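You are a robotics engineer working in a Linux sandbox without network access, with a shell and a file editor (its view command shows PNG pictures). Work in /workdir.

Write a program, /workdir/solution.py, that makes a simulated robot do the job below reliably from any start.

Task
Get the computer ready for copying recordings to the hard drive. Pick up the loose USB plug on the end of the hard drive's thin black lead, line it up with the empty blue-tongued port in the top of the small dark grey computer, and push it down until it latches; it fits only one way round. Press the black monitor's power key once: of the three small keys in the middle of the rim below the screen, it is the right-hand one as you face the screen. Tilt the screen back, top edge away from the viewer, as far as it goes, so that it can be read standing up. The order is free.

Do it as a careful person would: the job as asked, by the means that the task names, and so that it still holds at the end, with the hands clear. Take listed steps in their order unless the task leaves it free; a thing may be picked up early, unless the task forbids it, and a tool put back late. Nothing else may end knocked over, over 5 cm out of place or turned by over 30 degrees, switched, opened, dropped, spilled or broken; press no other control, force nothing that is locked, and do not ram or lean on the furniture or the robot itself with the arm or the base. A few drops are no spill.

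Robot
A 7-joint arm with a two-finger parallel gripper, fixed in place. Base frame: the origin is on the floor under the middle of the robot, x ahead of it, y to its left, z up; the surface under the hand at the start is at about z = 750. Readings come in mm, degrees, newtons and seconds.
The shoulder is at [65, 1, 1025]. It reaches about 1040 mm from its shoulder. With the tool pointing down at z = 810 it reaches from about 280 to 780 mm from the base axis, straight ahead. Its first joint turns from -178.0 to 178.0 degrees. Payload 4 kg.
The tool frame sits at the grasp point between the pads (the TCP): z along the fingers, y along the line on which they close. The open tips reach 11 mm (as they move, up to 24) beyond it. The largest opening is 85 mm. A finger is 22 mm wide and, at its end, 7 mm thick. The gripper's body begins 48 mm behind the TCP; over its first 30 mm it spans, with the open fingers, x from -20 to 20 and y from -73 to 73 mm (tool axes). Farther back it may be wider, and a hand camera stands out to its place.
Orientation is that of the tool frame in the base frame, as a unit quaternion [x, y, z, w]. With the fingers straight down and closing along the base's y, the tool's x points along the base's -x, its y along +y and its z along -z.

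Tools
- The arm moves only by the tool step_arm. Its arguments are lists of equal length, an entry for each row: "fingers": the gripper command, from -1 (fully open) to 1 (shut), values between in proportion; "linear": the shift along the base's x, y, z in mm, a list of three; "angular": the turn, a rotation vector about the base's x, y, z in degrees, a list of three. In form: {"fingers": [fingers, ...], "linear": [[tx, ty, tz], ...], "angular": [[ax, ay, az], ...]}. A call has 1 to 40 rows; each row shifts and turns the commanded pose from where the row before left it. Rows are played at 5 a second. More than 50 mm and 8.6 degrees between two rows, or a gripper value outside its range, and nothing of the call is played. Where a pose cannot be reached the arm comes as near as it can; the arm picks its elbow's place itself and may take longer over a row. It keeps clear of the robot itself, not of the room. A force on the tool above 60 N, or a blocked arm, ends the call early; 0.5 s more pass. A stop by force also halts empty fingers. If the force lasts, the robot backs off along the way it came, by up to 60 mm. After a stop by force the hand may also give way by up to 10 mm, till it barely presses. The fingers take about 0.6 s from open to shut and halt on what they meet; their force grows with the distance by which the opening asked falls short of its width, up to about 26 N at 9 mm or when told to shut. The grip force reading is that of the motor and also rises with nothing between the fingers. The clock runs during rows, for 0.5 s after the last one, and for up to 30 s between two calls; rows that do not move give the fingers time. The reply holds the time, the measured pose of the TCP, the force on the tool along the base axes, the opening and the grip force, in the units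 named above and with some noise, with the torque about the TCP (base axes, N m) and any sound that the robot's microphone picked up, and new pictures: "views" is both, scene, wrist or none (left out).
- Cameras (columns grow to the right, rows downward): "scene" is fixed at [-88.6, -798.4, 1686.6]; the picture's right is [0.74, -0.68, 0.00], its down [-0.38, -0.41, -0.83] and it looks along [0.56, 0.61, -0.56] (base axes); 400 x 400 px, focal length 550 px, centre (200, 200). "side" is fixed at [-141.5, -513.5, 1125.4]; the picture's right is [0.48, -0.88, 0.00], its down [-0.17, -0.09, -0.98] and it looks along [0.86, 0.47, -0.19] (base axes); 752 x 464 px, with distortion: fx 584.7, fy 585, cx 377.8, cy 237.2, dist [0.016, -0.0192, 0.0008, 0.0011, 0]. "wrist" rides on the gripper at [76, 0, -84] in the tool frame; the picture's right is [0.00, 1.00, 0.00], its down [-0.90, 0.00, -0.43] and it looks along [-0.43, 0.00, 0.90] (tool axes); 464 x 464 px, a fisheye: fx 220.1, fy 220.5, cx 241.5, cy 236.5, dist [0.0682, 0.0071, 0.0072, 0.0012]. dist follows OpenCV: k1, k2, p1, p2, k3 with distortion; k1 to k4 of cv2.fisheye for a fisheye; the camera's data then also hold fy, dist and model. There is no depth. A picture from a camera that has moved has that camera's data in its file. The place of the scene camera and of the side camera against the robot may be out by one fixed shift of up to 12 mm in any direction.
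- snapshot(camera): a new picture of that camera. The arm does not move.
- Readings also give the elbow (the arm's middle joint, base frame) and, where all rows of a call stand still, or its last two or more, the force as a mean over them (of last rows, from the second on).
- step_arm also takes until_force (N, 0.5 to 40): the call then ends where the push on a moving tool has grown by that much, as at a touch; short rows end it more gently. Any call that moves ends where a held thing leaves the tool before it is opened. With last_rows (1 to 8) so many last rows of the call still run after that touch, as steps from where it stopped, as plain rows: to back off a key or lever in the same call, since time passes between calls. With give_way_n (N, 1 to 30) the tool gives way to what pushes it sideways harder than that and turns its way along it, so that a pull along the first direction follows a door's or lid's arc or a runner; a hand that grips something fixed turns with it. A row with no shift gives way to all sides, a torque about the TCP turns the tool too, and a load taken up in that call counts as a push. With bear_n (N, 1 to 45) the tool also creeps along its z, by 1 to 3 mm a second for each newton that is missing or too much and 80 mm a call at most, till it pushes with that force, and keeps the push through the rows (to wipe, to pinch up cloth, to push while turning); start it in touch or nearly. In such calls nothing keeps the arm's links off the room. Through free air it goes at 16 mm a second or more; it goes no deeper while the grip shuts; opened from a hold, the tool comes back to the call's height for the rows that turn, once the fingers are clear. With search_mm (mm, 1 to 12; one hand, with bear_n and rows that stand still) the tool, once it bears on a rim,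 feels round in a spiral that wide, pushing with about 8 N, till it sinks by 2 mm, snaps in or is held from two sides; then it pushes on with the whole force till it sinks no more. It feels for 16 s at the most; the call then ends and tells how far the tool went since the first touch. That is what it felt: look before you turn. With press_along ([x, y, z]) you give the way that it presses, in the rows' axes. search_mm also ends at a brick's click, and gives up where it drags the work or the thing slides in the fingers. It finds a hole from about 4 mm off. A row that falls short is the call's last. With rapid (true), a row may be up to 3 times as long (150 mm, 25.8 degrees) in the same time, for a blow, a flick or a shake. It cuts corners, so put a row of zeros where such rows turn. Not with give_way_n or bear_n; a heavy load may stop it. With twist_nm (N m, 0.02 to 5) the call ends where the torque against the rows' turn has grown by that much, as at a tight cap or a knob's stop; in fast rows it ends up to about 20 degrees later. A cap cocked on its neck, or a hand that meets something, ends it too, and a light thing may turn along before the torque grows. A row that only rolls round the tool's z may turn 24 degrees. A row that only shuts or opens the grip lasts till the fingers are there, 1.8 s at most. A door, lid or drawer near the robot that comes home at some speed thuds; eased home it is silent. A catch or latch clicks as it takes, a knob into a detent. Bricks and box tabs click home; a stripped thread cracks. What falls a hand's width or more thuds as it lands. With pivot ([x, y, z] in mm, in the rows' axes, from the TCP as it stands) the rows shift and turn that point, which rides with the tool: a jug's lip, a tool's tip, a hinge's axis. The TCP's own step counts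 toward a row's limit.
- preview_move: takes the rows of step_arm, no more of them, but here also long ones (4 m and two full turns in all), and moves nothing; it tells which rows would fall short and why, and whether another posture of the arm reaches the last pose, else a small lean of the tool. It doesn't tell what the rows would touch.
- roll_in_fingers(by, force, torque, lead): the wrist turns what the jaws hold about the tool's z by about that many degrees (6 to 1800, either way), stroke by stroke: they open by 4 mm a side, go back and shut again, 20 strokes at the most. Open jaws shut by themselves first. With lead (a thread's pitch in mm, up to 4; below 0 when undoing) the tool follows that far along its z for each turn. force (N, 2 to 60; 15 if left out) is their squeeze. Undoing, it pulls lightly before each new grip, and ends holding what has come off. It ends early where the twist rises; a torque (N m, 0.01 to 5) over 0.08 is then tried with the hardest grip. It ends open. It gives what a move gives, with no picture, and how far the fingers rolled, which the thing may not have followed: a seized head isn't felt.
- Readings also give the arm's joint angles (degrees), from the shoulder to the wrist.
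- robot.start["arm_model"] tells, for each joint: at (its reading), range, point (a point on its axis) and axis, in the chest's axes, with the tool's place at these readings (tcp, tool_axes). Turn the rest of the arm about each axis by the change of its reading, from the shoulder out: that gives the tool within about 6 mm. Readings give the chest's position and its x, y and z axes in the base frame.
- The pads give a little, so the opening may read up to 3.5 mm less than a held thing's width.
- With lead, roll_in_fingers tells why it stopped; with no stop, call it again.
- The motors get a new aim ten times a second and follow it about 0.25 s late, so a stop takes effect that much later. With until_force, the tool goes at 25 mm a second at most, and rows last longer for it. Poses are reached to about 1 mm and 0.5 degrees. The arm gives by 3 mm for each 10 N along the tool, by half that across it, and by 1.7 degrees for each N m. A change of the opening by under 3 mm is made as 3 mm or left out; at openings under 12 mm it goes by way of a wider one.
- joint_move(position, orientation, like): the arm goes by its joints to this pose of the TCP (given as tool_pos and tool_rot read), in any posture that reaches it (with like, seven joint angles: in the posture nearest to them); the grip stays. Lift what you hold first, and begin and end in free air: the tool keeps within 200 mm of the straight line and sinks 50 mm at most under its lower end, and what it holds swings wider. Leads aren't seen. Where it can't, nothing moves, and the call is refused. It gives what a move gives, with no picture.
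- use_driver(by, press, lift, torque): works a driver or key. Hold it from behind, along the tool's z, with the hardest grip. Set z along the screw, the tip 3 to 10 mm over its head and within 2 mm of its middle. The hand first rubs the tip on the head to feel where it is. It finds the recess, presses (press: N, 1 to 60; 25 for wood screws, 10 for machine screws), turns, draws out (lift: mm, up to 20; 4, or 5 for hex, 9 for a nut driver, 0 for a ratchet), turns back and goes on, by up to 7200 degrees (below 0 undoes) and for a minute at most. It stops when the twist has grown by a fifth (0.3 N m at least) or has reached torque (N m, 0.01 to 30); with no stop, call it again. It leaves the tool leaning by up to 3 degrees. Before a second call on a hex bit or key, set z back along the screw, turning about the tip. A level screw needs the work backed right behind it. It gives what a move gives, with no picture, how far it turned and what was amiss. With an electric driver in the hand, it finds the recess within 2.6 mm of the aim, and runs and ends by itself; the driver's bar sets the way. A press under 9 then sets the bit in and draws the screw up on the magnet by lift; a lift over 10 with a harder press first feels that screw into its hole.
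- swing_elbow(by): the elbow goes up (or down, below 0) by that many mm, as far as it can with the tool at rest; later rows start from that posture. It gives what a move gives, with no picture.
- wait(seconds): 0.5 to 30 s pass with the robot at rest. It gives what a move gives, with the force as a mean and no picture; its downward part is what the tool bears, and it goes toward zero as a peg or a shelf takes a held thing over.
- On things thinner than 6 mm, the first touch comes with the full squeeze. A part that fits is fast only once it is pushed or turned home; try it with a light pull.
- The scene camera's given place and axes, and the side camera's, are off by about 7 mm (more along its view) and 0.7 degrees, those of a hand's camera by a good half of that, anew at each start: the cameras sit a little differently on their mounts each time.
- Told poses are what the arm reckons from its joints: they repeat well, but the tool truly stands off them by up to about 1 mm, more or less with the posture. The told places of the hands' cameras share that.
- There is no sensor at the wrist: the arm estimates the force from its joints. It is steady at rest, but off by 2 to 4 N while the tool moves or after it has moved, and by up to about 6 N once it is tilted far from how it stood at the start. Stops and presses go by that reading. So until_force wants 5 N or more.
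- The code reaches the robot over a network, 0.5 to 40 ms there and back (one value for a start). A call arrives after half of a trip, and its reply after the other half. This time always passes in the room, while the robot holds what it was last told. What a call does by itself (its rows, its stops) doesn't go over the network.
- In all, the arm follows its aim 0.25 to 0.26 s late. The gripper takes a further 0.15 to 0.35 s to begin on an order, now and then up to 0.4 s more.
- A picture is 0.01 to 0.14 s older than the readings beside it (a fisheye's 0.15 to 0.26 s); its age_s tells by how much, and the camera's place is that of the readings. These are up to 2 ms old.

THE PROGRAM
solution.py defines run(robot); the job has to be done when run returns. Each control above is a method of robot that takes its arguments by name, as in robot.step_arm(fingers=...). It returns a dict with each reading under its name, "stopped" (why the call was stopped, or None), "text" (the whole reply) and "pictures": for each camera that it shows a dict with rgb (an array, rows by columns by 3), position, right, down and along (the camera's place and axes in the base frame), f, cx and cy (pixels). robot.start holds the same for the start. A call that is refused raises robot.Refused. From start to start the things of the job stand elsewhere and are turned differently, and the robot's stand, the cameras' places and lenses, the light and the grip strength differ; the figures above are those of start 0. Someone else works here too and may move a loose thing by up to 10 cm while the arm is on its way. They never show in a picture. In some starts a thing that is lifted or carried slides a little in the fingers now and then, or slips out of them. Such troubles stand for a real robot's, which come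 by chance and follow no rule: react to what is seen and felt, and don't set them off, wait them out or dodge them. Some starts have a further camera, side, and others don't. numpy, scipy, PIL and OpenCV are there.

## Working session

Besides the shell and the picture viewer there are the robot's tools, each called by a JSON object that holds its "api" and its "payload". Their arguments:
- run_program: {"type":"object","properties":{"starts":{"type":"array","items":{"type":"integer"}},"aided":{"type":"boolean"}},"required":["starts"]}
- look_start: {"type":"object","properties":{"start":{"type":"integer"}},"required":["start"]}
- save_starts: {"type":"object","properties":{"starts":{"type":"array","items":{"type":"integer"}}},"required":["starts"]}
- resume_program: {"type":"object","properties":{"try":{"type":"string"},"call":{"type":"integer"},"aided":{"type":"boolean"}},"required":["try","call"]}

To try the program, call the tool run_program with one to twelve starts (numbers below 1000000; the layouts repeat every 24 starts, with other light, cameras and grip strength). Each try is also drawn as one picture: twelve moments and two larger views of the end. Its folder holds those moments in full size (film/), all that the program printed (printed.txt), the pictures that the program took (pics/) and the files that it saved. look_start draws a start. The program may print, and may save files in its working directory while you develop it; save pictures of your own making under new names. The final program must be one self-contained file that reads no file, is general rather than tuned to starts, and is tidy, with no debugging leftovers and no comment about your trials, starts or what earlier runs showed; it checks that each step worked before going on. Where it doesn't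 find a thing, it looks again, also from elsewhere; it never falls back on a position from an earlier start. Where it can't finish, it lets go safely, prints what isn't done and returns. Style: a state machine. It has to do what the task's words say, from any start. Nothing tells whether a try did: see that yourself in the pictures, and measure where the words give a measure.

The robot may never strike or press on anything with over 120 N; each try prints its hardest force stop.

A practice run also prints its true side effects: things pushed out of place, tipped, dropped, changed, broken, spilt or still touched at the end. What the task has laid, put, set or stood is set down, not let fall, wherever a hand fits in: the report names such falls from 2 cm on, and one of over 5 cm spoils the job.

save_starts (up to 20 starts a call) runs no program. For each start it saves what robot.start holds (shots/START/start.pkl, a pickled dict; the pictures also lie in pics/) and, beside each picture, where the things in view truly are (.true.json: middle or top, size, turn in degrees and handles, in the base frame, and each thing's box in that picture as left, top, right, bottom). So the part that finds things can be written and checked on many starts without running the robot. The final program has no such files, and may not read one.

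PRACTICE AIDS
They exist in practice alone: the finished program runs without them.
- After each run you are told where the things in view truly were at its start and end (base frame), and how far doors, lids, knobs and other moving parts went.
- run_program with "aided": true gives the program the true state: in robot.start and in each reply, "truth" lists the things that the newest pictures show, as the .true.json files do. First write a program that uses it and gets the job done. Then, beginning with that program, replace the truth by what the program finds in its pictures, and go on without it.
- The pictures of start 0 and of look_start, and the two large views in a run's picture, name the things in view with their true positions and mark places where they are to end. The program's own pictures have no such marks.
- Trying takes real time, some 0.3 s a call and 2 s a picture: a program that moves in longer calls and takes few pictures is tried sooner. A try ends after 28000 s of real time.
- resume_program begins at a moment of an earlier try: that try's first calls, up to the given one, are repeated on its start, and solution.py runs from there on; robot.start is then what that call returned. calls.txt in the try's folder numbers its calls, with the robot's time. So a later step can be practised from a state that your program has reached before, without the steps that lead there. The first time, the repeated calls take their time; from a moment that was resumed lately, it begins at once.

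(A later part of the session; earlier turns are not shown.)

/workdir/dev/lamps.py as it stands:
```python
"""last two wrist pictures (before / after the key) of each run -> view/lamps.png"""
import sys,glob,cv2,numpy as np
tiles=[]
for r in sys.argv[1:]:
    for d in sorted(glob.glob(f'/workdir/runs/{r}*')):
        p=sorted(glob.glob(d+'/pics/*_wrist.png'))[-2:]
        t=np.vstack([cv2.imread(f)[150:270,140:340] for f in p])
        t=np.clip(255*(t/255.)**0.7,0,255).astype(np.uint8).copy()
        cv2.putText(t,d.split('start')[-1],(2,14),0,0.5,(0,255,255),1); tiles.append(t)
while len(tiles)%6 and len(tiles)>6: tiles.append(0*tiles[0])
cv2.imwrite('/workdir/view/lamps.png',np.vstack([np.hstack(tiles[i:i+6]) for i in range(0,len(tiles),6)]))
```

View /workdir/view/lamps.png

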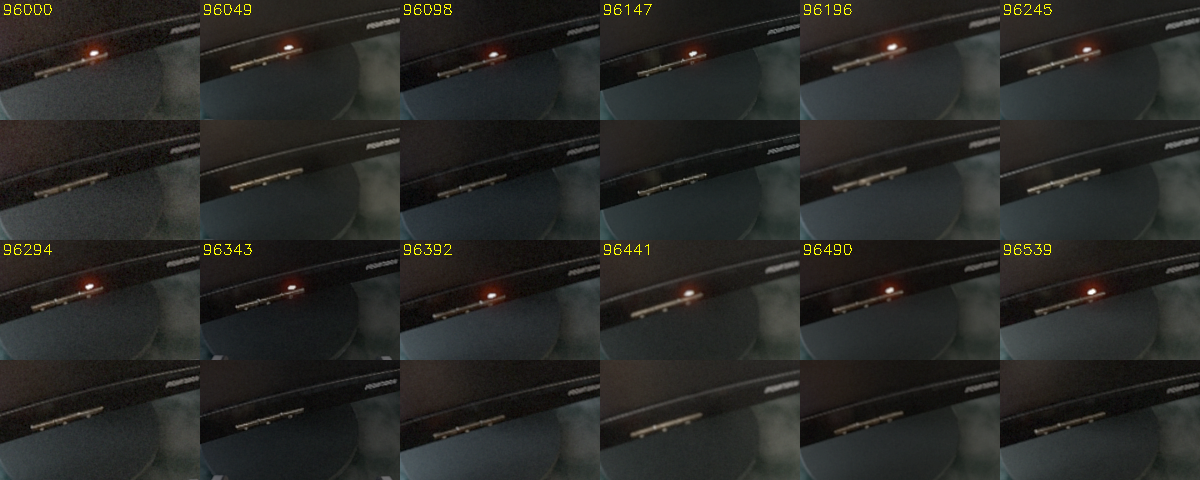

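{"api": "run_program", "payload": {"starts": [120012,120061,120110,120159,120208,120257,120306,120355,120404,120453,120502,120551]}}

```text
start 120012: the program ran to its end; ended at 335 s after 179 calls; force stops 0; side effects: none; picture: runs/118_start120012/film.png
truly, at the start (base frame, mm): hard drive plug middle [236.0, -460.0, 757.0], turned -12.0 degrees; small computer middle [670.0, -479.0, 815.0], turned -123.0 degrees; monitor screen middle [249.0, -721.0, 962.0], turned to 0.0 degrees (shut -15.0, open 4.0); long white string offcut middle [16.0, -499.0, 754.0]; side cutting pliers middle [88.0, -482.0, 757.0], turned -135.0 degrees; torn plain string sleeve middle [-50.0, -542.0, 752.0], its own corners [[-62.0, -480.0, 752.0], [-113.0, -548.0, 752.0], [-57.0, -609.0, 752.0], [21.0, -535.0, 752.0]], 100% lying open; long white string offcut middle [-78.0, -548.0, 755.0]; felt pick middle [-126.0, -552.0, 754.0], turned -135.0 degrees; thin old black string middle [-36.0, -584.0, 757.0]; opened string packet middle [2.0, -587.0, 755.0], turned -97.0 degrees; peach-dot string sleeve middle [-42.0, -591.0, 752.0], its own corners [[-52.0, -524.0, 752.0], [-109.0, -603.0, 752.0], [-32.0, -660.0, 752.0], [26.0, -578.0, 752.0]], 100% lying open; medium old black string middle [-93.0, -598.0, 753.0]; long old black string middle [-47.0, -611.0, 757.0]; mahogany ukulele g string tuning peg middle [104.0, -596.0, 776.0], turned to -0.0 degrees (shut 0.0, open 360.0); medium white string offcut middle [124.0, -544.0, 752.0]; short old black string middle [-87.0, -626.0, 755.0]
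truly, at the end (base frame, mm): hard drive plug middle [624.0, -421.0, 891.0], turned -123.0 degrees; small computer middle [670.0, -479.0, 815.0], turned -123.0 degrees; monitor power key middle [206.0, -716.0, 836.0], slid to -0.0 (shut 0.0, open 1.0); monitor screen middle [262.0, -725.0, 968.0], turned to -15.0 degrees (shut -15.0, open 4.0)
truly, parts that move: monitor screen turns from -15 (shut) to 4 (open) degrees: 0 at the start, -15 to 0.3 on the way, -15 at the end; mahogany ukulele g string tuning peg turns from 0 (shut) to 360 (open) degrees: -0 at the start, -0 to -0 on the way, -0 at the end; computer power button slides from 0 (shut) to 2 (open) mm: -0 at the start, -0 to -0 on the way, -0 at the end; capo lever turns from 0 (shut) to -24 (open) degrees: 0 at the start, 0 to 0 on the way, 0 at the end; spruce ukulele c string tuning peg turns from 0 (shut) to 360 (open) degrees: -0 at the start, -0 to -0 on the way, -0 at the end; spruce ukulele g string tuning peg turns from 0 (shut) to 360 (open) degrees: -0 at the start, -0 to -0 on the way, -0 at the end; spruce ukulele a string tuning peg turns from 0 (shut) to 360 (open) degrees: 0 at the start, 0 to 0 on the way, 0 at the end; tuner display turns from -150 (shut) to 150 (open) degrees: -0 at the start, -0 to -0 on the way, -0 at the end

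start 120061: the program ran to its end; ended at 317 s after 172 calls; force stops 0; side effects: none; picture: runs/118_start120061/film.png
truly, at the start (base frame, mm): hard drive plug middle [442.0, -159.0, 757.0], turned 33.0 degrees; small computer middle [923.0, 131.0, 815.0], turned -173.0 degrees; monitor power key middle [621.0, -348.0, 820.0], slid to -0.0 (shut 0.0, open 1.0); monitor screen middle [636.0, -334.0, 962.0], turned to 0.0 degrees (shut -15.0, open 4.0); spruce ukulele e string tuning peg middle [548.0, 339.0, 765.0], turned to 0.0 degrees (shut 0.0, open 360.0); spruce ukulele a string tuning peg middle [548.0, 373.0, 774.0], turned to 0.0 degrees (shut 0.0, open 360.0); hard drive lead middle [540.0, -27.0, 753.0]
truly, at the end (base frame, mm): hard drive plug middle [940.0, 203.0, 891.0], turned -173.0 degrees; small computer middle [923.0, 131.0, 815.0], turned -173.0 degrees; monitor power key middle [602.0, -360.0, 836.0], slid to -0.0 (shut 0.0, open 1.0); monitor screen middle [648.0, -328.0, 968.0], turned to -15.0 degrees (shut -15.0, open 4.0)
truly, parts that move: monitor power key slides from 0 (shut) to 1 (open) mm: -0 at the start, -0 to -0 on the way, -0 at the end; monitor screen turns from -15 (shut) to 4 (open) degrees: 0 at the start, -15 to 0.4 on the way, -15 at the end; spruce ukulele e string tuning peg turns from 0 (shut) to 360 (open) degrees: 0 at the start, 0 to 0 on the way, 0 at the end; spruce ukulele a string tuning peg turns from 0 (shut) to 360 (open) degrees: 0 at the start, 0 to 0 on the way, 0 at the end; tuner display turns from -150 (shut) to 150 (open) degrees: -0 at the start, -0 to -0 on the way, -0 at the end; computer power button slides from 0 (shut) to 2 (open) mm: -0 at the start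, -0 to -0 on the way, -0 at the end; capo lever turns from 0 (shut) to -24 (open) degrees: 0 at the start, 0 to 0 on the way, 0 at the end; spruce ukulele c string tuning peg turns from 0 (shut) to 360 (open) degrees: -0 at the start, -0 to -0 on the way, -0 at the end

start 120110: the program ran to its end; ended at 298 s after 170 calls; force stops 0; side effects: none; picture: runs/118_start120110/film.png
truly, at the start (base frame, mm): hard drive plug middle [442.0, -209.0, 757.0], turned 33.0 degrees; small computer middle [893.0, 60.0, 815.0], turned -177.0 degrees; monitor screen middle [636.0, -384.0, 962.0], turned to 0.0 degrees (shut -15.0, open 4.0)
truly, at the end (base frame, mm): hard drive plug middle [915.0, 131.0, 892.0], turned -177.0 degrees; small computer middle [893.0, 60.0, 815.0], turned -177.0 degrees; monitor screen middle [648.0, -377.0, 968.0], turned to -15.0 degrees (shut -15.0, open 4.0)
truly, parts that move: monitor screen turns from -15 (shut) to 4 (open) degrees: 0 at the start, -15 to 0.2 on the way, -15 at the end; tuner display turns from -150 (shut) to 150 (open) degrees: -0 at the start, -0 to -0 on the way, -0 at the end; computer power button slides from 0 (shut) to 2 (open) mm: -0 at the start, -0 to -0 on the way, -0 at the end; capo lever turns from 0 (shut) to -24 (open) degrees: 0 at the start, 0 to 0 on the way, 0 at the end; spruce ukulele e string tuning peg turns from 0 (shut) to 360 (open) degrees: 0 at the start, 0 to 0 on the way, 0 at the end; pliers handle turns from 0 (shut) to 62 (open) degrees: -0 at the start, -0 to -0 on the way, -0 at the end; mahogany ukulele c string tuning peg turns from 0 (shut) to 360 (open) degrees: -0 at the start, -0 to -0 on the way, -0 at the end; mahogany ukulele g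 string tuning peg turns from 0 (shut) to 360 (open) degrees: -0 at the start, -0 to -0 on the way, -0 at the end

start 120159: the program ran to its end; ended at 347 s after 185 calls; force stops 0; side effects: none; picture: runs/118_start120159/film.png
truly, at the start (base frame, mm): hard drive plug middle [442.0, -159.0, 757.0], turned 33.0 degrees; small computer middle [892.0, 75.0, 815.0], turned -100.0 degrees; monitor screen middle [636.0, -334.0, 962.0], turned to 0.0 degrees (shut -15.0, open 4.0); hard drive lead middle [540.0, -27.0, 753.0]; external hard drive middle [690.0, -25.0, 758.0], turned -90.0 degrees
truly, at the end (base frame, mm): hard drive plug middle [828.0, 112.0, 891.0], turned -100.0 degrees; small computer middle [892.0, 75.0, 815.0], turned -100.0 degrees; monitor screen middle [648.0, -328.0, 968.0], turned to -15.0 degrees (shut -15.0, open 4.0)
truly, parts that move: monitor screen turns from -15 (shut) to 4 (open) degrees: 0 at the start, -15 to 0.3 on the way, -15 at the end; tuner display turns from -150 (shut) to 150 (open) degrees: -0 at the start, -0 to -0 on the way, -0 at the end; computer power button slides from 0 (shut) to 2 (open) mm: -0 at the start, -0 to -0 on the way, -0 at the end; capo lever turns from 0 (shut) to -24 (open) degrees: 0 at the start, 0 to 0 on the way, 0 at the end; pliers handle turns from 0 (shut) to 62 (open) degrees: -0 at the start, -0 to -0 on the way, -0 at the end; mahogany ukulele c string tuning peg turns from 0 (shut) to 360 (open) degrees: -0 at the start, -0 to -0 on the way, -0 at the end; mahogany ukulele g string tuning peg turns from 0 (shut) to 360 (open) degrees: -0 at the start, -0 to -0 on the way, -0 at the end; nail clipper lever turns from 0 (shut) to 28 (open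) degrees: -0 at the start, -0 to -0 on the way, -0 at the end

start 120208: the program ran to its end; ended at 337 s after 180 calls; force stops 0; side effects: none; picture: runs/118_start120208/film.png
truly, at the start (base frame, mm): hard drive plug middle [442.0, -159.0, 757.0], turned 33.0 degrees; small computer middle [896.0, 78.0, 815.0], turned -103.0 degrees; monitor screen middle [636.0, -334.0, 962.0], turned to 0.0 degrees (shut -15.0, open 4.0); hard drive lead middle [540.0, -27.0, 753.0]; external hard drive middle [690.0, -25.0, 758.0], turned -90.0 degrees
truly, at the end (base frame, mm): hard drive plug middle [834.0, 118.0, 891.0], turned -102.0 degrees; small computer middle [896.0, 78.0, 815.0], turned -103.0 degrees; monitor screen middle [648.0, -328.0, 968.0], turned to -15.0 degrees (shut -15.0, open 4.0)
truly, parts that move: monitor screen turns from -15 (shut) to 4 (open) degrees: 0 at the start, -15 to 0.2 on the way, -15 at the end; computer power button slides from 0 (shut) to 2 (open) mm: -0 at the start, -0 to -0 on the way, -0 at the end; capo lever turns from 0 (shut) to -24 (open) degrees: 0 at the start, 0 to 0 on the way, 0 at the end; spruce ukulele e string tuning peg turns from 0 (shut) to 360 (open) degrees: 0 at the start, 0 to 0 on the way, 0 at the end; tuner display turns from -150 (shut) to 150 (open) degrees: -0 at the start, -0 to -0 on the way, -0 at the end; pliers handle turns from 0 (shut) to 62 (open) degrees: -0 at the start, -0 to -0 on the way, -0 at the end; mahogany ukulele c string tuning peg turns from 0 (shut) to 360 (open) degrees: -0 at the start, -0 to -0 on the way, -0 at the end; mahogany ukulele g string tuning peg turns from 0 (shut) to 360 (open) degrees: -0 at the start, -0 to -0 on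 the way, -0 at the end

start 120257: the program ran to its end; ended at 362 s after 196 calls; force stops 0; side effects: none; picture: runs/118_start120257/film.png
truly, at the start (base frame, mm): hard drive plug middle [442.0, -159.0, 757.0], turned 33.0 degrees; small computer middle [898.0, 94.0, 815.0], turned -74.0 degrees; monitor power key middle [621.0, -348.0, 820.0], slid to -0.0 (shut 0.0, open 1.0); monitor screen middle [636.0, -334.0, 962.0], turned to 0.0 degrees (shut -15.0, open 4.0); side cutting pliers middle [352.0, -279.0, 757.0], turned -90.0 degrees; tuner display middle [516.0, -295.0, 800.0], turned to -0.0 degrees (shut -150.0, open 150.0); pliers handle middle [433.0, -278.0, 758.0], turned to -0.0 degrees (shut 0.0, open 62.0); medium white string offcut middle [422.0, -297.0, 752.0]; mahogany ukulele c string tuning peg middle [460.0, -318.0, 768.0], turned to -0.0 degrees (shut 0.0, open 360.0); clip tuner middle [513.0, -304.0, 774.0], turned -26.0 degrees
truly, at the end (base frame, mm): hard drive plug middle [824.0, 100.0, 892.0], turned -75.0 degrees; small computer middle [897.0, 94.0, 815.0], turned -74.0 degrees; monitor power key middle [602.0, -360.0, 836.0], slid to -0.0 (shut 0.0, open 1.0); monitor screen middle [648.0, -328.0, 968.0], turned to -15.0 degrees (shut -15.0, open 4.0)
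truly, parts that move: monitor power key slides from 0 (shut) to 1 (open) mm: -0 at the start, -0 to -0 on the way, -0 at the end; monitor screen turns from -15 (shut) to 4 (open) degrees: 0 at the start, -15 to 0.2 on the way, -15 at the end; tuner display turns from -150 (shut) to 150 (open) degrees: -0 at the start, -0 to -0 on the way, -0 at the end; pliers handle turns from 0 (shut) to 62 (open) degrees: -0 at the start, -0 to -0 on the way, -0 at the end; mahogany ukulele c string tuning peg turns from 0 (shut) to 360 (open) degrees: -0 at the start, -0 to -0 on the way, -0 at the end; computer power button slides from 0 (shut) to 2 (open) mm: -0 at the start, -0 to -0 on the way, -0 at the end; capo lever turns from 0 (shut) to -24 (open) degrees: 0 at the start, 0 to 0 on the way, 0 at the end; spruce ukulele c string tuning peg turns from 0 (shut) to 360 (open) degrees: -0 at the start, -0 to -0 on the way, -0 at the end

start 120306: the program ran to its end; ended at 320 s after 175 calls; force stops 0; side effects: none; picture: runs/118_start120306/film.png
truly, at the start (base frame, mm): hard drive plug middle [442.0, 41.0, 757.0], turned 33.0 degrees; small computer middle [810.0, 333.0, 815.0], turned -92.0 degrees; monitor screen middle [636.0, -134.0, 962.0], turned to 0.0 degrees (shut -15.0, open 4.0); mahogany ukulele g string middle [366.0, -366.0, 818.0], slid to 0.0 (shut 0.0, open 3.0); mahogany ukulele c string middle [376.0, -371.0, 818.0], slid to 0.0 (shut 0.0, open 3.0); mahogany ukulele g string tuning peg middle [445.0, -149.0, 776.0], turned to -0.0 degrees (shut 0.0, open 360.0); mahogany ukulele e string middle [386.0, -376.0, 818.0], slid to 0.0 (shut 0.0, open 3.0); mahogany ukulele a string middle [396.0, -381.0, 818.0],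 slid to 0.0 (shut 0.0, open 3.0); nail clipper lever middle [437.0, -193.0, 768.0], turned to -0.0 degrees (shut 0.0, open 28.0); tuner display middle [516.0, -95.0, 800.0], turned to -0.0 degrees (shut -150.0, open 150.0); string packet flap middle [407.0, -182.0, 756.0], turned to 0.0 degrees (shut 0.0, open 88.0); mahogany ukulele c string tuning peg middle [460.0, -118.0, 768.0], turned to -0.0 degrees (shut 0.0, open 360.0); nail clipper middle [436.0, -187.0, 756.0], turned -80.0 degrees; opened string packet middle [366.0, -214.0, 755.0], turned -52.0 degrees; thin old black string middle [337.0, -238.0, 757.0]; red-dot string sleeve middle [440.0, -253.0, 752.0], its own corners [[434.0, -201.0, 752.0], [387.0, -266.0, 752.0], [447.0, -306.0, 752.0], [493.0, -239.0, 752.0]], 100% lying open
truly, at the end (base frame, mm): hard drive plug middle [742.0, 360.0, 891.0], turned -91.0 degrees; small computer middle [810.0, 333.0, 815.0], turned -92.0 degrees; monitor screen middle [648.0, -128.0, 968.0], turned to -15.0 degrees (shut -15.0, open 4.0)
truly, parts that move: monitor screen turns from -15 (shut) to 4 (open) degrees: 0 at the start, -15 to 0.3 on the way, -15 at the end; mahogany ukulele g string slides from 0 (shut) to 3 (open) mm: 0 at the start, 0 to 0 on the way, 0 at the end; mahogany ukulele c string slides from 0 (shut) to 3 (open) mm: 0 at the start, 0 to 0 on the way, 0 at the end; mahogany ukulele g string tuning peg turns from 0 (shut) to 360 (open) degrees: -0 at the start, -0 to -0 on the way, -0 at the end; mahogany ukulele e string slides from 0 (shut) to 3 (open) mm: 0 at the start, 0 to 0 on the way, 0 at the end; mahogany ukulele a string slides from 0 (shut) to 3 (open) mm: 0 at the start, 0 to 0 on the way, 0 at the end; nail clipper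 lever turns from 0 (shut) to 28 (open) degrees: -0 at the start, -0 to -0 on the way, -0 at the end; tuner display turns from -150 (shut) to 150 (open) degrees: -0 at the start, -0 to -0 on the way, -0 at the end

start 120355: the program ran to its end; ended at 318 s after 176 calls; force stops 0; side effects: none; picture: runs/118_start120355/film.png
truly, at the start (base frame, mm): hard drive plug middle [442.0, -159.0, 757.0], turned 33.0 degrees; small computer middle [917.0, 131.0, 815.0], turned 172.0 degrees; monitor screen middle [636.0, -334.0, 962.0], turned to 0.0 degrees (shut -15.0, open 4.0); mahogany ukulele g string tuning peg middle [445.0, -349.0, 776.0], turned to -0.0 degrees (shut 0.0, open 360.0); tuner display middle [516.0, -295.0, 800.0], turned to -0.0 degrees (shut -150.0, open 150.0); side cutting pliers middle [352.0, -279.0, 757.0], turned -90.0 degrees; long white string offcut middle [314.0, -342.0, 754.0]; mahogany ukulele c string tuning peg middle [460.0, -318.0, 768.0], turned to -0.0 degrees (shut 0.0, open 360.0); pliers handle middle [433.0, -278.0, 758.0], turned to -0.0 degrees (shut 0.0, open 62.0); nail clipper lever middle [437.0, -393.0, 768.0], turned to -0.0 degrees (shut 0.0, open 28.0); opened string packet middle [366.0, -414.0, 755.0], turned -52.0 degrees; clip tuner middle [513.0, -304.0, 774.0], turned -26.0 degrees; nail clipper middle [436.0, -387.0, 756.0], turned -80.0 degrees; thin old black string middle [337.0, -438.0, 757.0]; torn plain string sleeve middle [298.0, -419.0, 752.0], its own corners [[246.0, -384.0, 752.0], [258.0, -467.0, 752.0], [340.0, -471.0, 752.0], [343.0, -364.0, 752.0]], 100% lying open; mahogany ukulele a string tuning peg middle [521.0, -386.0, 776.0], turned to -0.0 degrees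 (shut 0.0, open 360.0)
truly, at the end (base frame, mm): hard drive plug middle [951.0, 197.0, 891.0], turned 172.0 degrees; small computer middle [917.0, 131.0, 815.0], turned 172.0 degrees; monitor screen middle [648.0, -328.0, 968.0], turned to -15.0 degrees (shut -15.0, open 4.0)
truly, parts that move: monitor screen turns from -15 (shut) to 4 (open) degrees: 0 at the start, -15 to 0.3 on the way, -15 at the end; mahogany ukulele g string tuning peg turns from 0 (shut) to 360 (open) degrees: -0 at the start, -0 to -0 on the way, -0 at the end; tuner display turns from -150 (shut) to 150 (open) degrees: -0 at the start, -0 to -0 on the way, -0 at the end; mahogany ukulele c string tuning peg turns from 0 (shut) to 360 (open) degrees: -0 at the start, -0 to -0 on the way, -0 at the end; pliers handle turns from 0 (shut) to 62 (open) degrees: -0 at the start, -0 to -0 on the way, -0 at the end; nail clipper lever turns from 0 (shut) to 28 (open) degrees: -0 at the start, -0 to -0 on the way, -0 at the end; mahogany ukulele a string tuning peg turns from 0 (shut) to 360 (open) degrees: -0 at the start, -0 to -0 on the way, -0 at the end; computer power button slides from 0 (shut) to 2 (open) mm: -0 at the start, -0 to -0 on the way, -0 at the end

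start 120404: the program ran to its end; ended at 315 s after 175 calls; force stops 0; side effects: none; picture: runs/118_start120404/film.png
truly, at the start (base frame, mm): hard drive plug middle [442.0, -159.0, 757.0], turned 33.0 degrees; small computer middle [916.0, 160.0, 815.0], turned -165.0 degrees; monitor screen middle [636.0, -334.0, 962.0], turned to 0.0 degrees (shut -15.0, open 4.0)
truly, at the end (base frame, mm): hard drive plug middle [922.0, 234.0, 891.0], turned -164.0 degrees; small computer middle [916.0, 160.0, 815.0], turned -165.0 degrees; monitor screen middle [648.0, -328.0, 968.0], turned to -15.0 degrees (shut -15.0, open 4.0)
truly, parts that move: monitor screen turns from -15 (shut) to 4 (open) degrees: 0 at the start, -15 to 0.4 on the way, -15 at the end; tuner display turns from -150 (shut) to 150 (open) degrees: -0 at the start, -0 to -0 on the way, -0 at the end; computer power button slides from 0 (shut) to 2 (open) mm: -0 at the start, -0 to -0 on the way, -0 at the end; capo lever turns from 0 (shut) to -24 (open) degrees: 0 at the start, 0 to 0 on the way, 0 at the end; spruce ukulele g string tuning peg turns from 0 (shut) to 360 (open) degrees: -0 at the start, -0 to -0 on the way, -0 at the end; spruce ukulele e string tuning peg turns from 0 (shut) to 360 (open) degrees: 0 at the start, 0 to 0 on the way, 0 at the end; pliers handle turns from 0 (shut) to 62 (open) degrees: -0 at the start, -0 to -0 on the way, -0 at the end; mahogany ukulele c string tuning peg turns from 0 (shut) to 360 (open) degrees: -0 at the start, -0 to -0 on the way, -0 at the end

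start 120453: the program ran to its end; ended at 334 s after 180 calls; force stops 0; side effects: none; picture: runs/118_start120453/film.png
truly, at the start (base frame, mm): hard drive plug middle [442.0, -209.0, 757.0], turned 33.0 degrees; small computer middle [905.0, 158.0, 815.0], turned -95.0 degrees; monitor screen middle [636.0, -384.0, 962.0], turned to 0.0 degrees (shut -15.0, open 4.0)
truly, at the end (base frame, mm): hard drive plug middle [837.0, 189.0, 891.0], turned -95.0 degrees; small computer middle [905.0, 158.0, 815.0], turned -95.0 degrees; monitor screen middle [648.0, -378.0, 968.0], turned to -15.0 degrees (shut -15.0, open 4.0)
truly, parts that move: monitor screen turns from -15 (shut) to 4 (open) degrees: 0 at the start, -15 to 0.3 on the way, -15 at the end; computer power button slides from 0 (shut) to 2 (open) mm: -0 at the start, -0 to -0 on the way, -0 at the end; capo lever turns from 0 (shut) to -24 (open) degrees: 0 at the start, 0 to 0 on the way, 0 at the end; spruce ukulele g string tuning peg turns from 0 (shut) to 360 (open) degrees: -0 at the start, -0 to -0 on the way, -0 at the end; spruce ukulele e string tuning peg turns from 0 (shut) to 360 (open) degrees: 0 at the start, 0 to 0 on the way, 0 at the end; spruce ukulele a string tuning peg turns from 0 (shut) to 360 (open) degrees: 0 at the start, 0 to 0 on the way, 0 at the end; pliers handle turns from 0 (shut) to 62 (open) degrees: -0 at the start, -0 to -0 on the way, -0 at the end; tuner display turns from -150 (shut) to 150 (open) degrees: -0 at the start, -0 to -0 on the way, -0 at the end

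start 120502: the program ran to its end; ended at 340 s after 179 calls; force stops 0; side effects: none; picture: runs/118_start120502/film.png
truly, at the start (base frame, mm): hard drive plug middle [442.0, -159.0, 757.0], turned 33.0 degrees; small computer middle [775.0, 121.0, 815.0], turned -88.0 degrees; monitor screen middle [636.0, -334.0, 962.0], turned to 0.0 degrees (shut -15.0, open 4.0); side cutting pliers middle [352.0, -279.0, 757.0], turned -90.0 degrees; long white string offcut middle [314.0, -342.0, 754.0]; pliers handle middle [433.0, -278.0, 758.0], turned to -0.0 degrees (shut 0.0, open 62.0); mahogany ukulele g string tuning peg middle [445.0, -349.0, 776.0], turned to -0.0 degrees (shut 0.0, open 360.0); tuner display middle [516.0, -295.0, 800.0], turned to -0.0 degrees (shut -150.0, open 150.0); medium white string offcut middle [422.0, -297.0, 752.0]; mahogany ukulele c string tuning peg middle [460.0, -318.0, 768.0], turned to -0.0 degrees (shut 0.0, open 360.0); string packet flap middle [407.0, -382.0, 756.0], turned to 0.0 degrees (shut 0.0, open 88.0); nail clipper lever middle [437.0, -393.0, 768.0], turned to -0.0 degrees (shut 0.0, open 28.0); torn plain string sleeve middle [298.0, -419.0, 752.0], its own corners [[246.0, -384.0, 752.0], [258.0, -467.0, 752.0], [340.0, -471.0, 752.0], [343.0, -364.0, 752.0]], 100% lying open; clip tuner middle [513.0, -304.0, 774.0], turned -26.0 degrees; opened string packet middle [366.0, -414.0, 755.0], turned -52.0 degrees; thin old black string middle [337.0, -438.0, 757.0]
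truly, at the end (base frame, mm): hard drive plug middle [704.0, 142.0, 891.0], turned -86.0 degrees; small computer middle [775.0, 121.0, 815.0], turned -88.0 degrees; monitor power key middle [602.0, -360.0, 836.0], slid to -0.0 (shut 0.0, open 1.0); monitor screen middle [648.0, -328.0, 968.0], turned to -15.0 degrees (shut -15.0, open 4.0)
truly, parts that move: monitor screen turns from -15 (shut) to 4 (open) degrees: 0 at the start, -15 to 0.2 on the way, -15 at the end; pliers handle turns from 0 (shut) to 62 (open) degrees: -0 at the start, -0 to -0 on the way, -0 at the end; mahogany ukulele g string tuning peg turns from 0 (shut) to 360 (open) degrees: -0 at the start, -0 to -0 on the way, -0 at the end; tuner display turns from -150 (shut) to 150 (open) degrees: -0 at the start, -0 to -0 on the way, -0 at the end; mahogany ukulele c string tuning peg turns from 0 (shut) to 360 (open) degrees: -0 at the start, -0 to -0 on the way, -0 at the end; string packet flap turns from 0 (shut) to 88 (open) degrees: 0 at the start, 0 to 0 on the way, 0 at the end; nail clipper lever turns from 0 (shut) to 28 (open) degrees: -0 at the start, -0 to -0 on the way, -0 at the end; computer power button slides from 0 (shut) to 2 (open) mm: -0 at the start, -0 to -0 on the way, -0 at the end

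start 120551: the program ran to its end; ended at 298 s after 171 calls; force stops 0; side effects: none; picture: runs/118_start120551/film.png
truly, at the start (base frame, mm): hard drive plug middle [200.0, -495.0, 757.0], turned -12.0 degrees; small computer middle [688.0, -568.0, 815.0], turned -141.0 degrees; monitor power key middle [193.0, -756.0, 820.0], slid to -0.0 (shut 0.0, open 1.0); monitor screen middle [214.0, -757.0, 962.0], turned to 0.0 degrees (shut -15.0, open 4.0); side cutting pliers middle [52.0, -517.0, 757.0], turned -135.0 degrees
truly, at the end (base frame, mm): hard drive plug middle [664.0, -497.0, 891.0], turned -141.0 degrees; small computer middle [688.0, -568.0, 815.0], turned -141.0 degrees; monitor power key middle [171.0, -751.0, 836.0], slid to -0.0 (shut 0.0, open 1.0); monitor screen middle [227.0, -761.0, 968.0], turned to -15.0 degrees (shut -15.0, open 4.0)
truly, parts that move: monitor power key slides from 0 (shut) to 1 (open) mm: -0 at the start, -0 to -0 on the way, -0 at the end; monitor screen turns from -15 (shut) to 4 (open) degrees: 0 at the start, -15 to 0.3 on the way, -15 at the end; computer power button slides from 0 (shut) to 2 (open) mm: -0 at the start, -0 to -0 on the way, -0 at the end; capo lever turns from 0 (shut) to -24 (open) degrees: 0 at the start, 0 to 0 on the way, 0 at the end; spruce ukulele g string tuning peg turns from 0 (shut) to 360 (open) degrees: -0 at the start, -0 to -0 on the way, -0 at the end; spruce ukulele e string tuning peg turns from 0 (shut) to 360 (open) degrees: 0 at the start, 0 to 0 on the way, 0 at the end; spruce ukulele a string tuning peg turns from 0 (shut) to 360 (open) degrees: 0 at the start, 0 to 0 on the way, 0 at the end; monitor dimmer key slides from 0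 (shut) to 1 (open) mm: -0 at the start, -0 to -0 on the way, -0 at the end
```

```bash
cd /workdir; cat runs/118_*/printed.txt | wc -c; python3 dev/lamps.py 118; cmp solution.py dev/final_117.py && cmp solution.py runs/118_start120551/solution.py && echo same; grep -n "open(\|truth\|import \|print(" solution.py; grep -n "#" solution.py | cut -c1-170
```

```text
0
same
7:import collections
8:import contextlib
9:import itertools
11:import cv2
12:import numpy as np
13:from scipy import ndimage
14:from scipy.optimize import least_squares
15:from scipy.spatial.transform import Rotation
642:                print(f"{state.__name__}: {trouble}")
647:            print("Not done:", undone)
21:# ---------------------------------------------------------------- geometry
65:# ---------------------------------------------------------------- cameras
67:# Corner points (tool frame) of what the hand camera sees of an open finger, and of the palm.
121:# ---------------------------------------------------------------- the arm and its camera
135:# The hand camera's nominal mount, and four holes in the open fingers' links (tool frame).
271:# ---------------------------------------------------------------- postures and clearance
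273:# Balls (tool frame, radius) that cover the wrist, the gripper and the camera.
394:# ---------------------------------------------------------------- finding the monitor and the computer
476:# Marks on the computer's top, from the port: x along the port, y toward the vents.
508:# ---------------------------------------------------------------- finding the plug
510:PLUG_MIDDLE = 22.0          # from the tip to the middle of the body
513:# A plug on a level surface: the place under its body, its heading, and whether it lies on a broad face.
547:    if flat:        # with its label on top, the casing is warmer than the metal and brighter than the lead
608:# ---------------------------------------------------------------- the job
610:FINGERTIP = 24.5            # how far the shut fingers reach beyond the TCP
611:HIGH = DESK + 490           # a height of the TCP that clears everything on the desk
613:EDGE_LEAN = 68              # the hand's lean at the port when it holds the plug by its faces
614:PORT_BIAS = 2.5             # the slanted look puts the port this much too far away
615:PRELOAD = 3.0               # how far below the computer's top the tip is aimed while it feels for the port
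616:SWEEP_LINES = [(10, 0)] + [(15, y) for y in (1.1, -1.1, 0, 2.2, -2.2, 0.5, -0.5, 1.6, -1.6)]   # half length, offset
617:KEY_RISE, KEY_STROKE = 2.3, 3.9     # how far the key stands out of the rim, and how far the finger aims beyond it
618:TILT_TRAVEL = 51.5          # how far the screen's top edge moves from upright to its stop
634:        self.strictness = 1.0       # a soft or grainy camera lowers every match, so less is asked after each miss
692:    # ------------------------------------------------------------ looking round
755:    # ------------------------------------------------------------ the port
794:    # ------------------------------------------------------------ the plug on the desk
867:            else:       # a plug that leans to its left hides the label from both sides
995:        self.trail = [self.grasp(self.plug, -1, 0, 40)]     # let go in this pose, it rolls back on to its edge
1006:    # ------------------------------------------------------------ plugging in
1011:        # Should it have to be laid back, the tip goes first: a plug set down on its rear end kinks its lead.
1020:        arm.travel(self.over_port(-50, 0, 50), self.port_axes, direct=True)     # the lead has little to spare
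1071:        for _ in range(8):      # the stop may come short of the top, so the tip must be felt to sink no more
1152:    # ------------------------------------------------------------ the monitor
```

View /workdir/view/lamps.png

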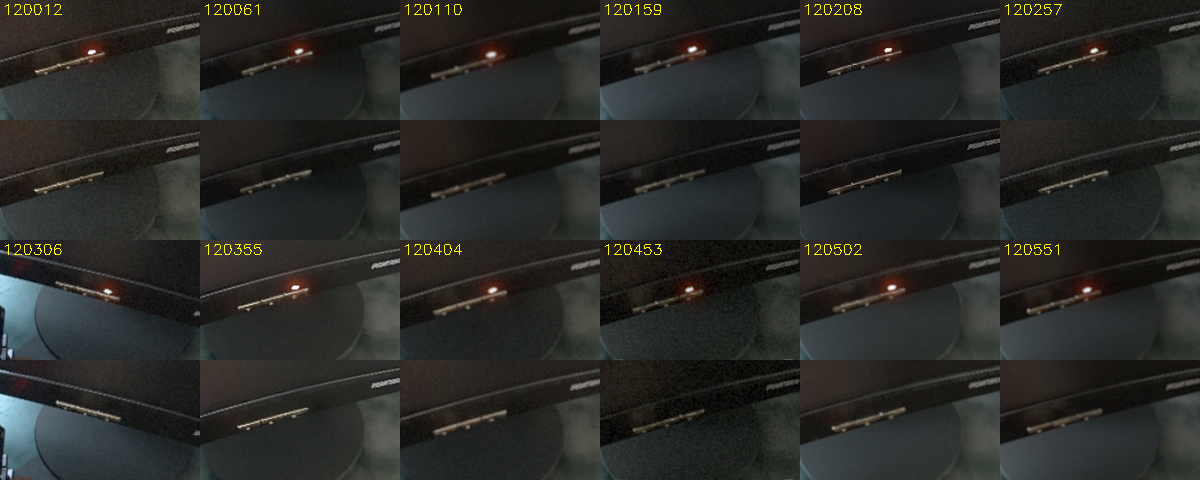

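View /workdir/runs/118_start120404/film.png

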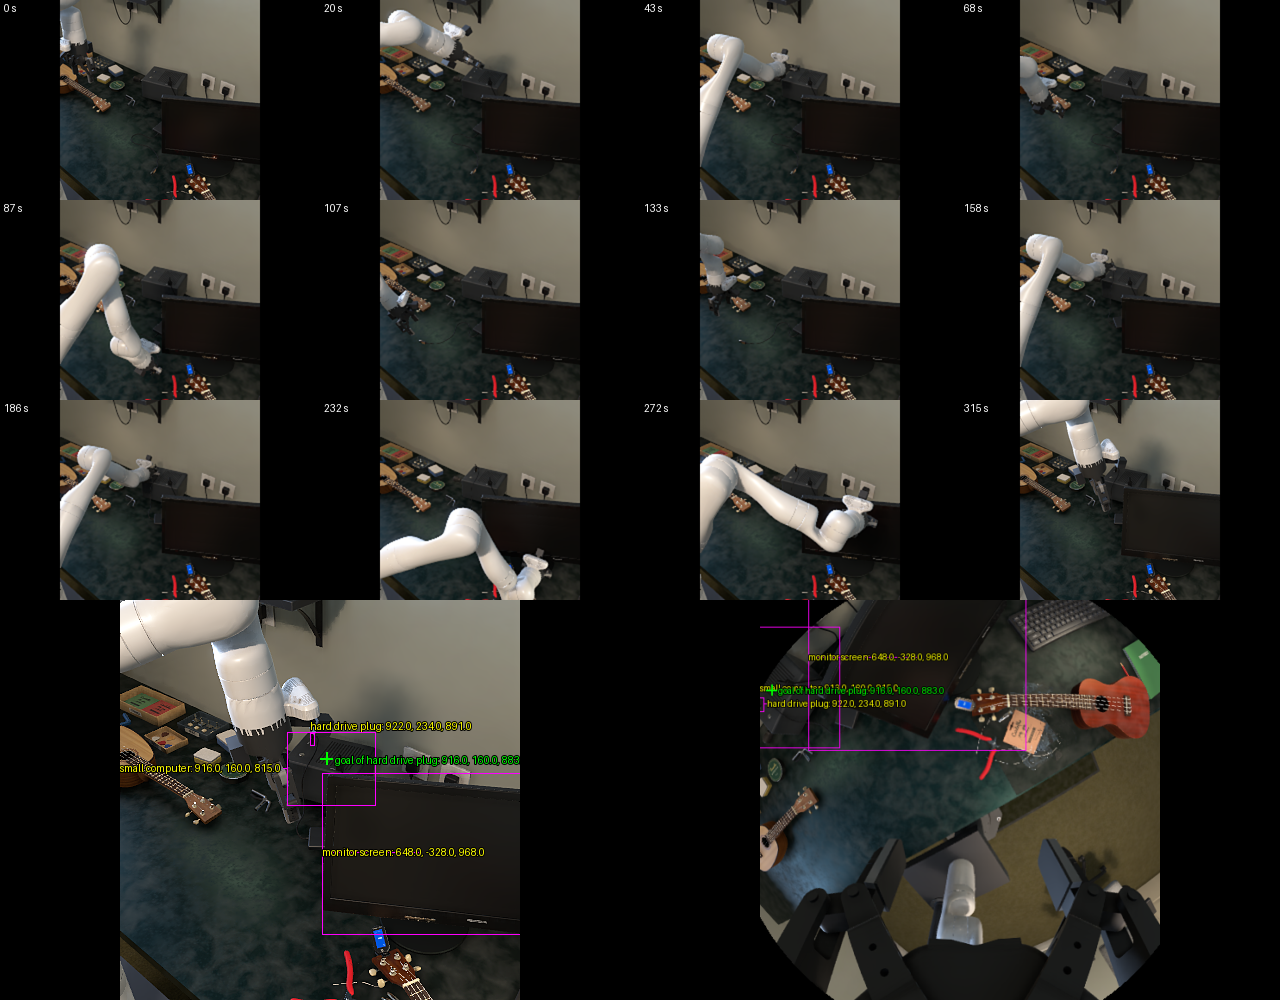

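```bash
cd /workdir && for r in 117_start96196 117_start96539 117_start96490; do python3 - $r <<'E'
import sys,itertools
L=[l.split() for l in open(f'/workdir/runs/{sys.argv[1]}/calls.txt') if l[0].isdigit()]
print(sys.argv[1],[(g[0][0],len(g)) for k,g in ((k,list(g)) for k,g in itertools.groupby(L,key=lambda l:l[3])) if k=='step_arm' and len(g)>10])
E
ls runs/$r/pics/*wrist.png | wc -l; done
```

```text
117_start96196 [('38', 15), ('79', 114), ('201', 28), ('230', 25)]
20
117_start96539 [('35', 15), ('55', 11), ('69', 134), ('211', 26), ('238', 25)]
20
117_start96490 [('35', 15), ('67', 38), ('113', 27), ('141', 25)]
20
```

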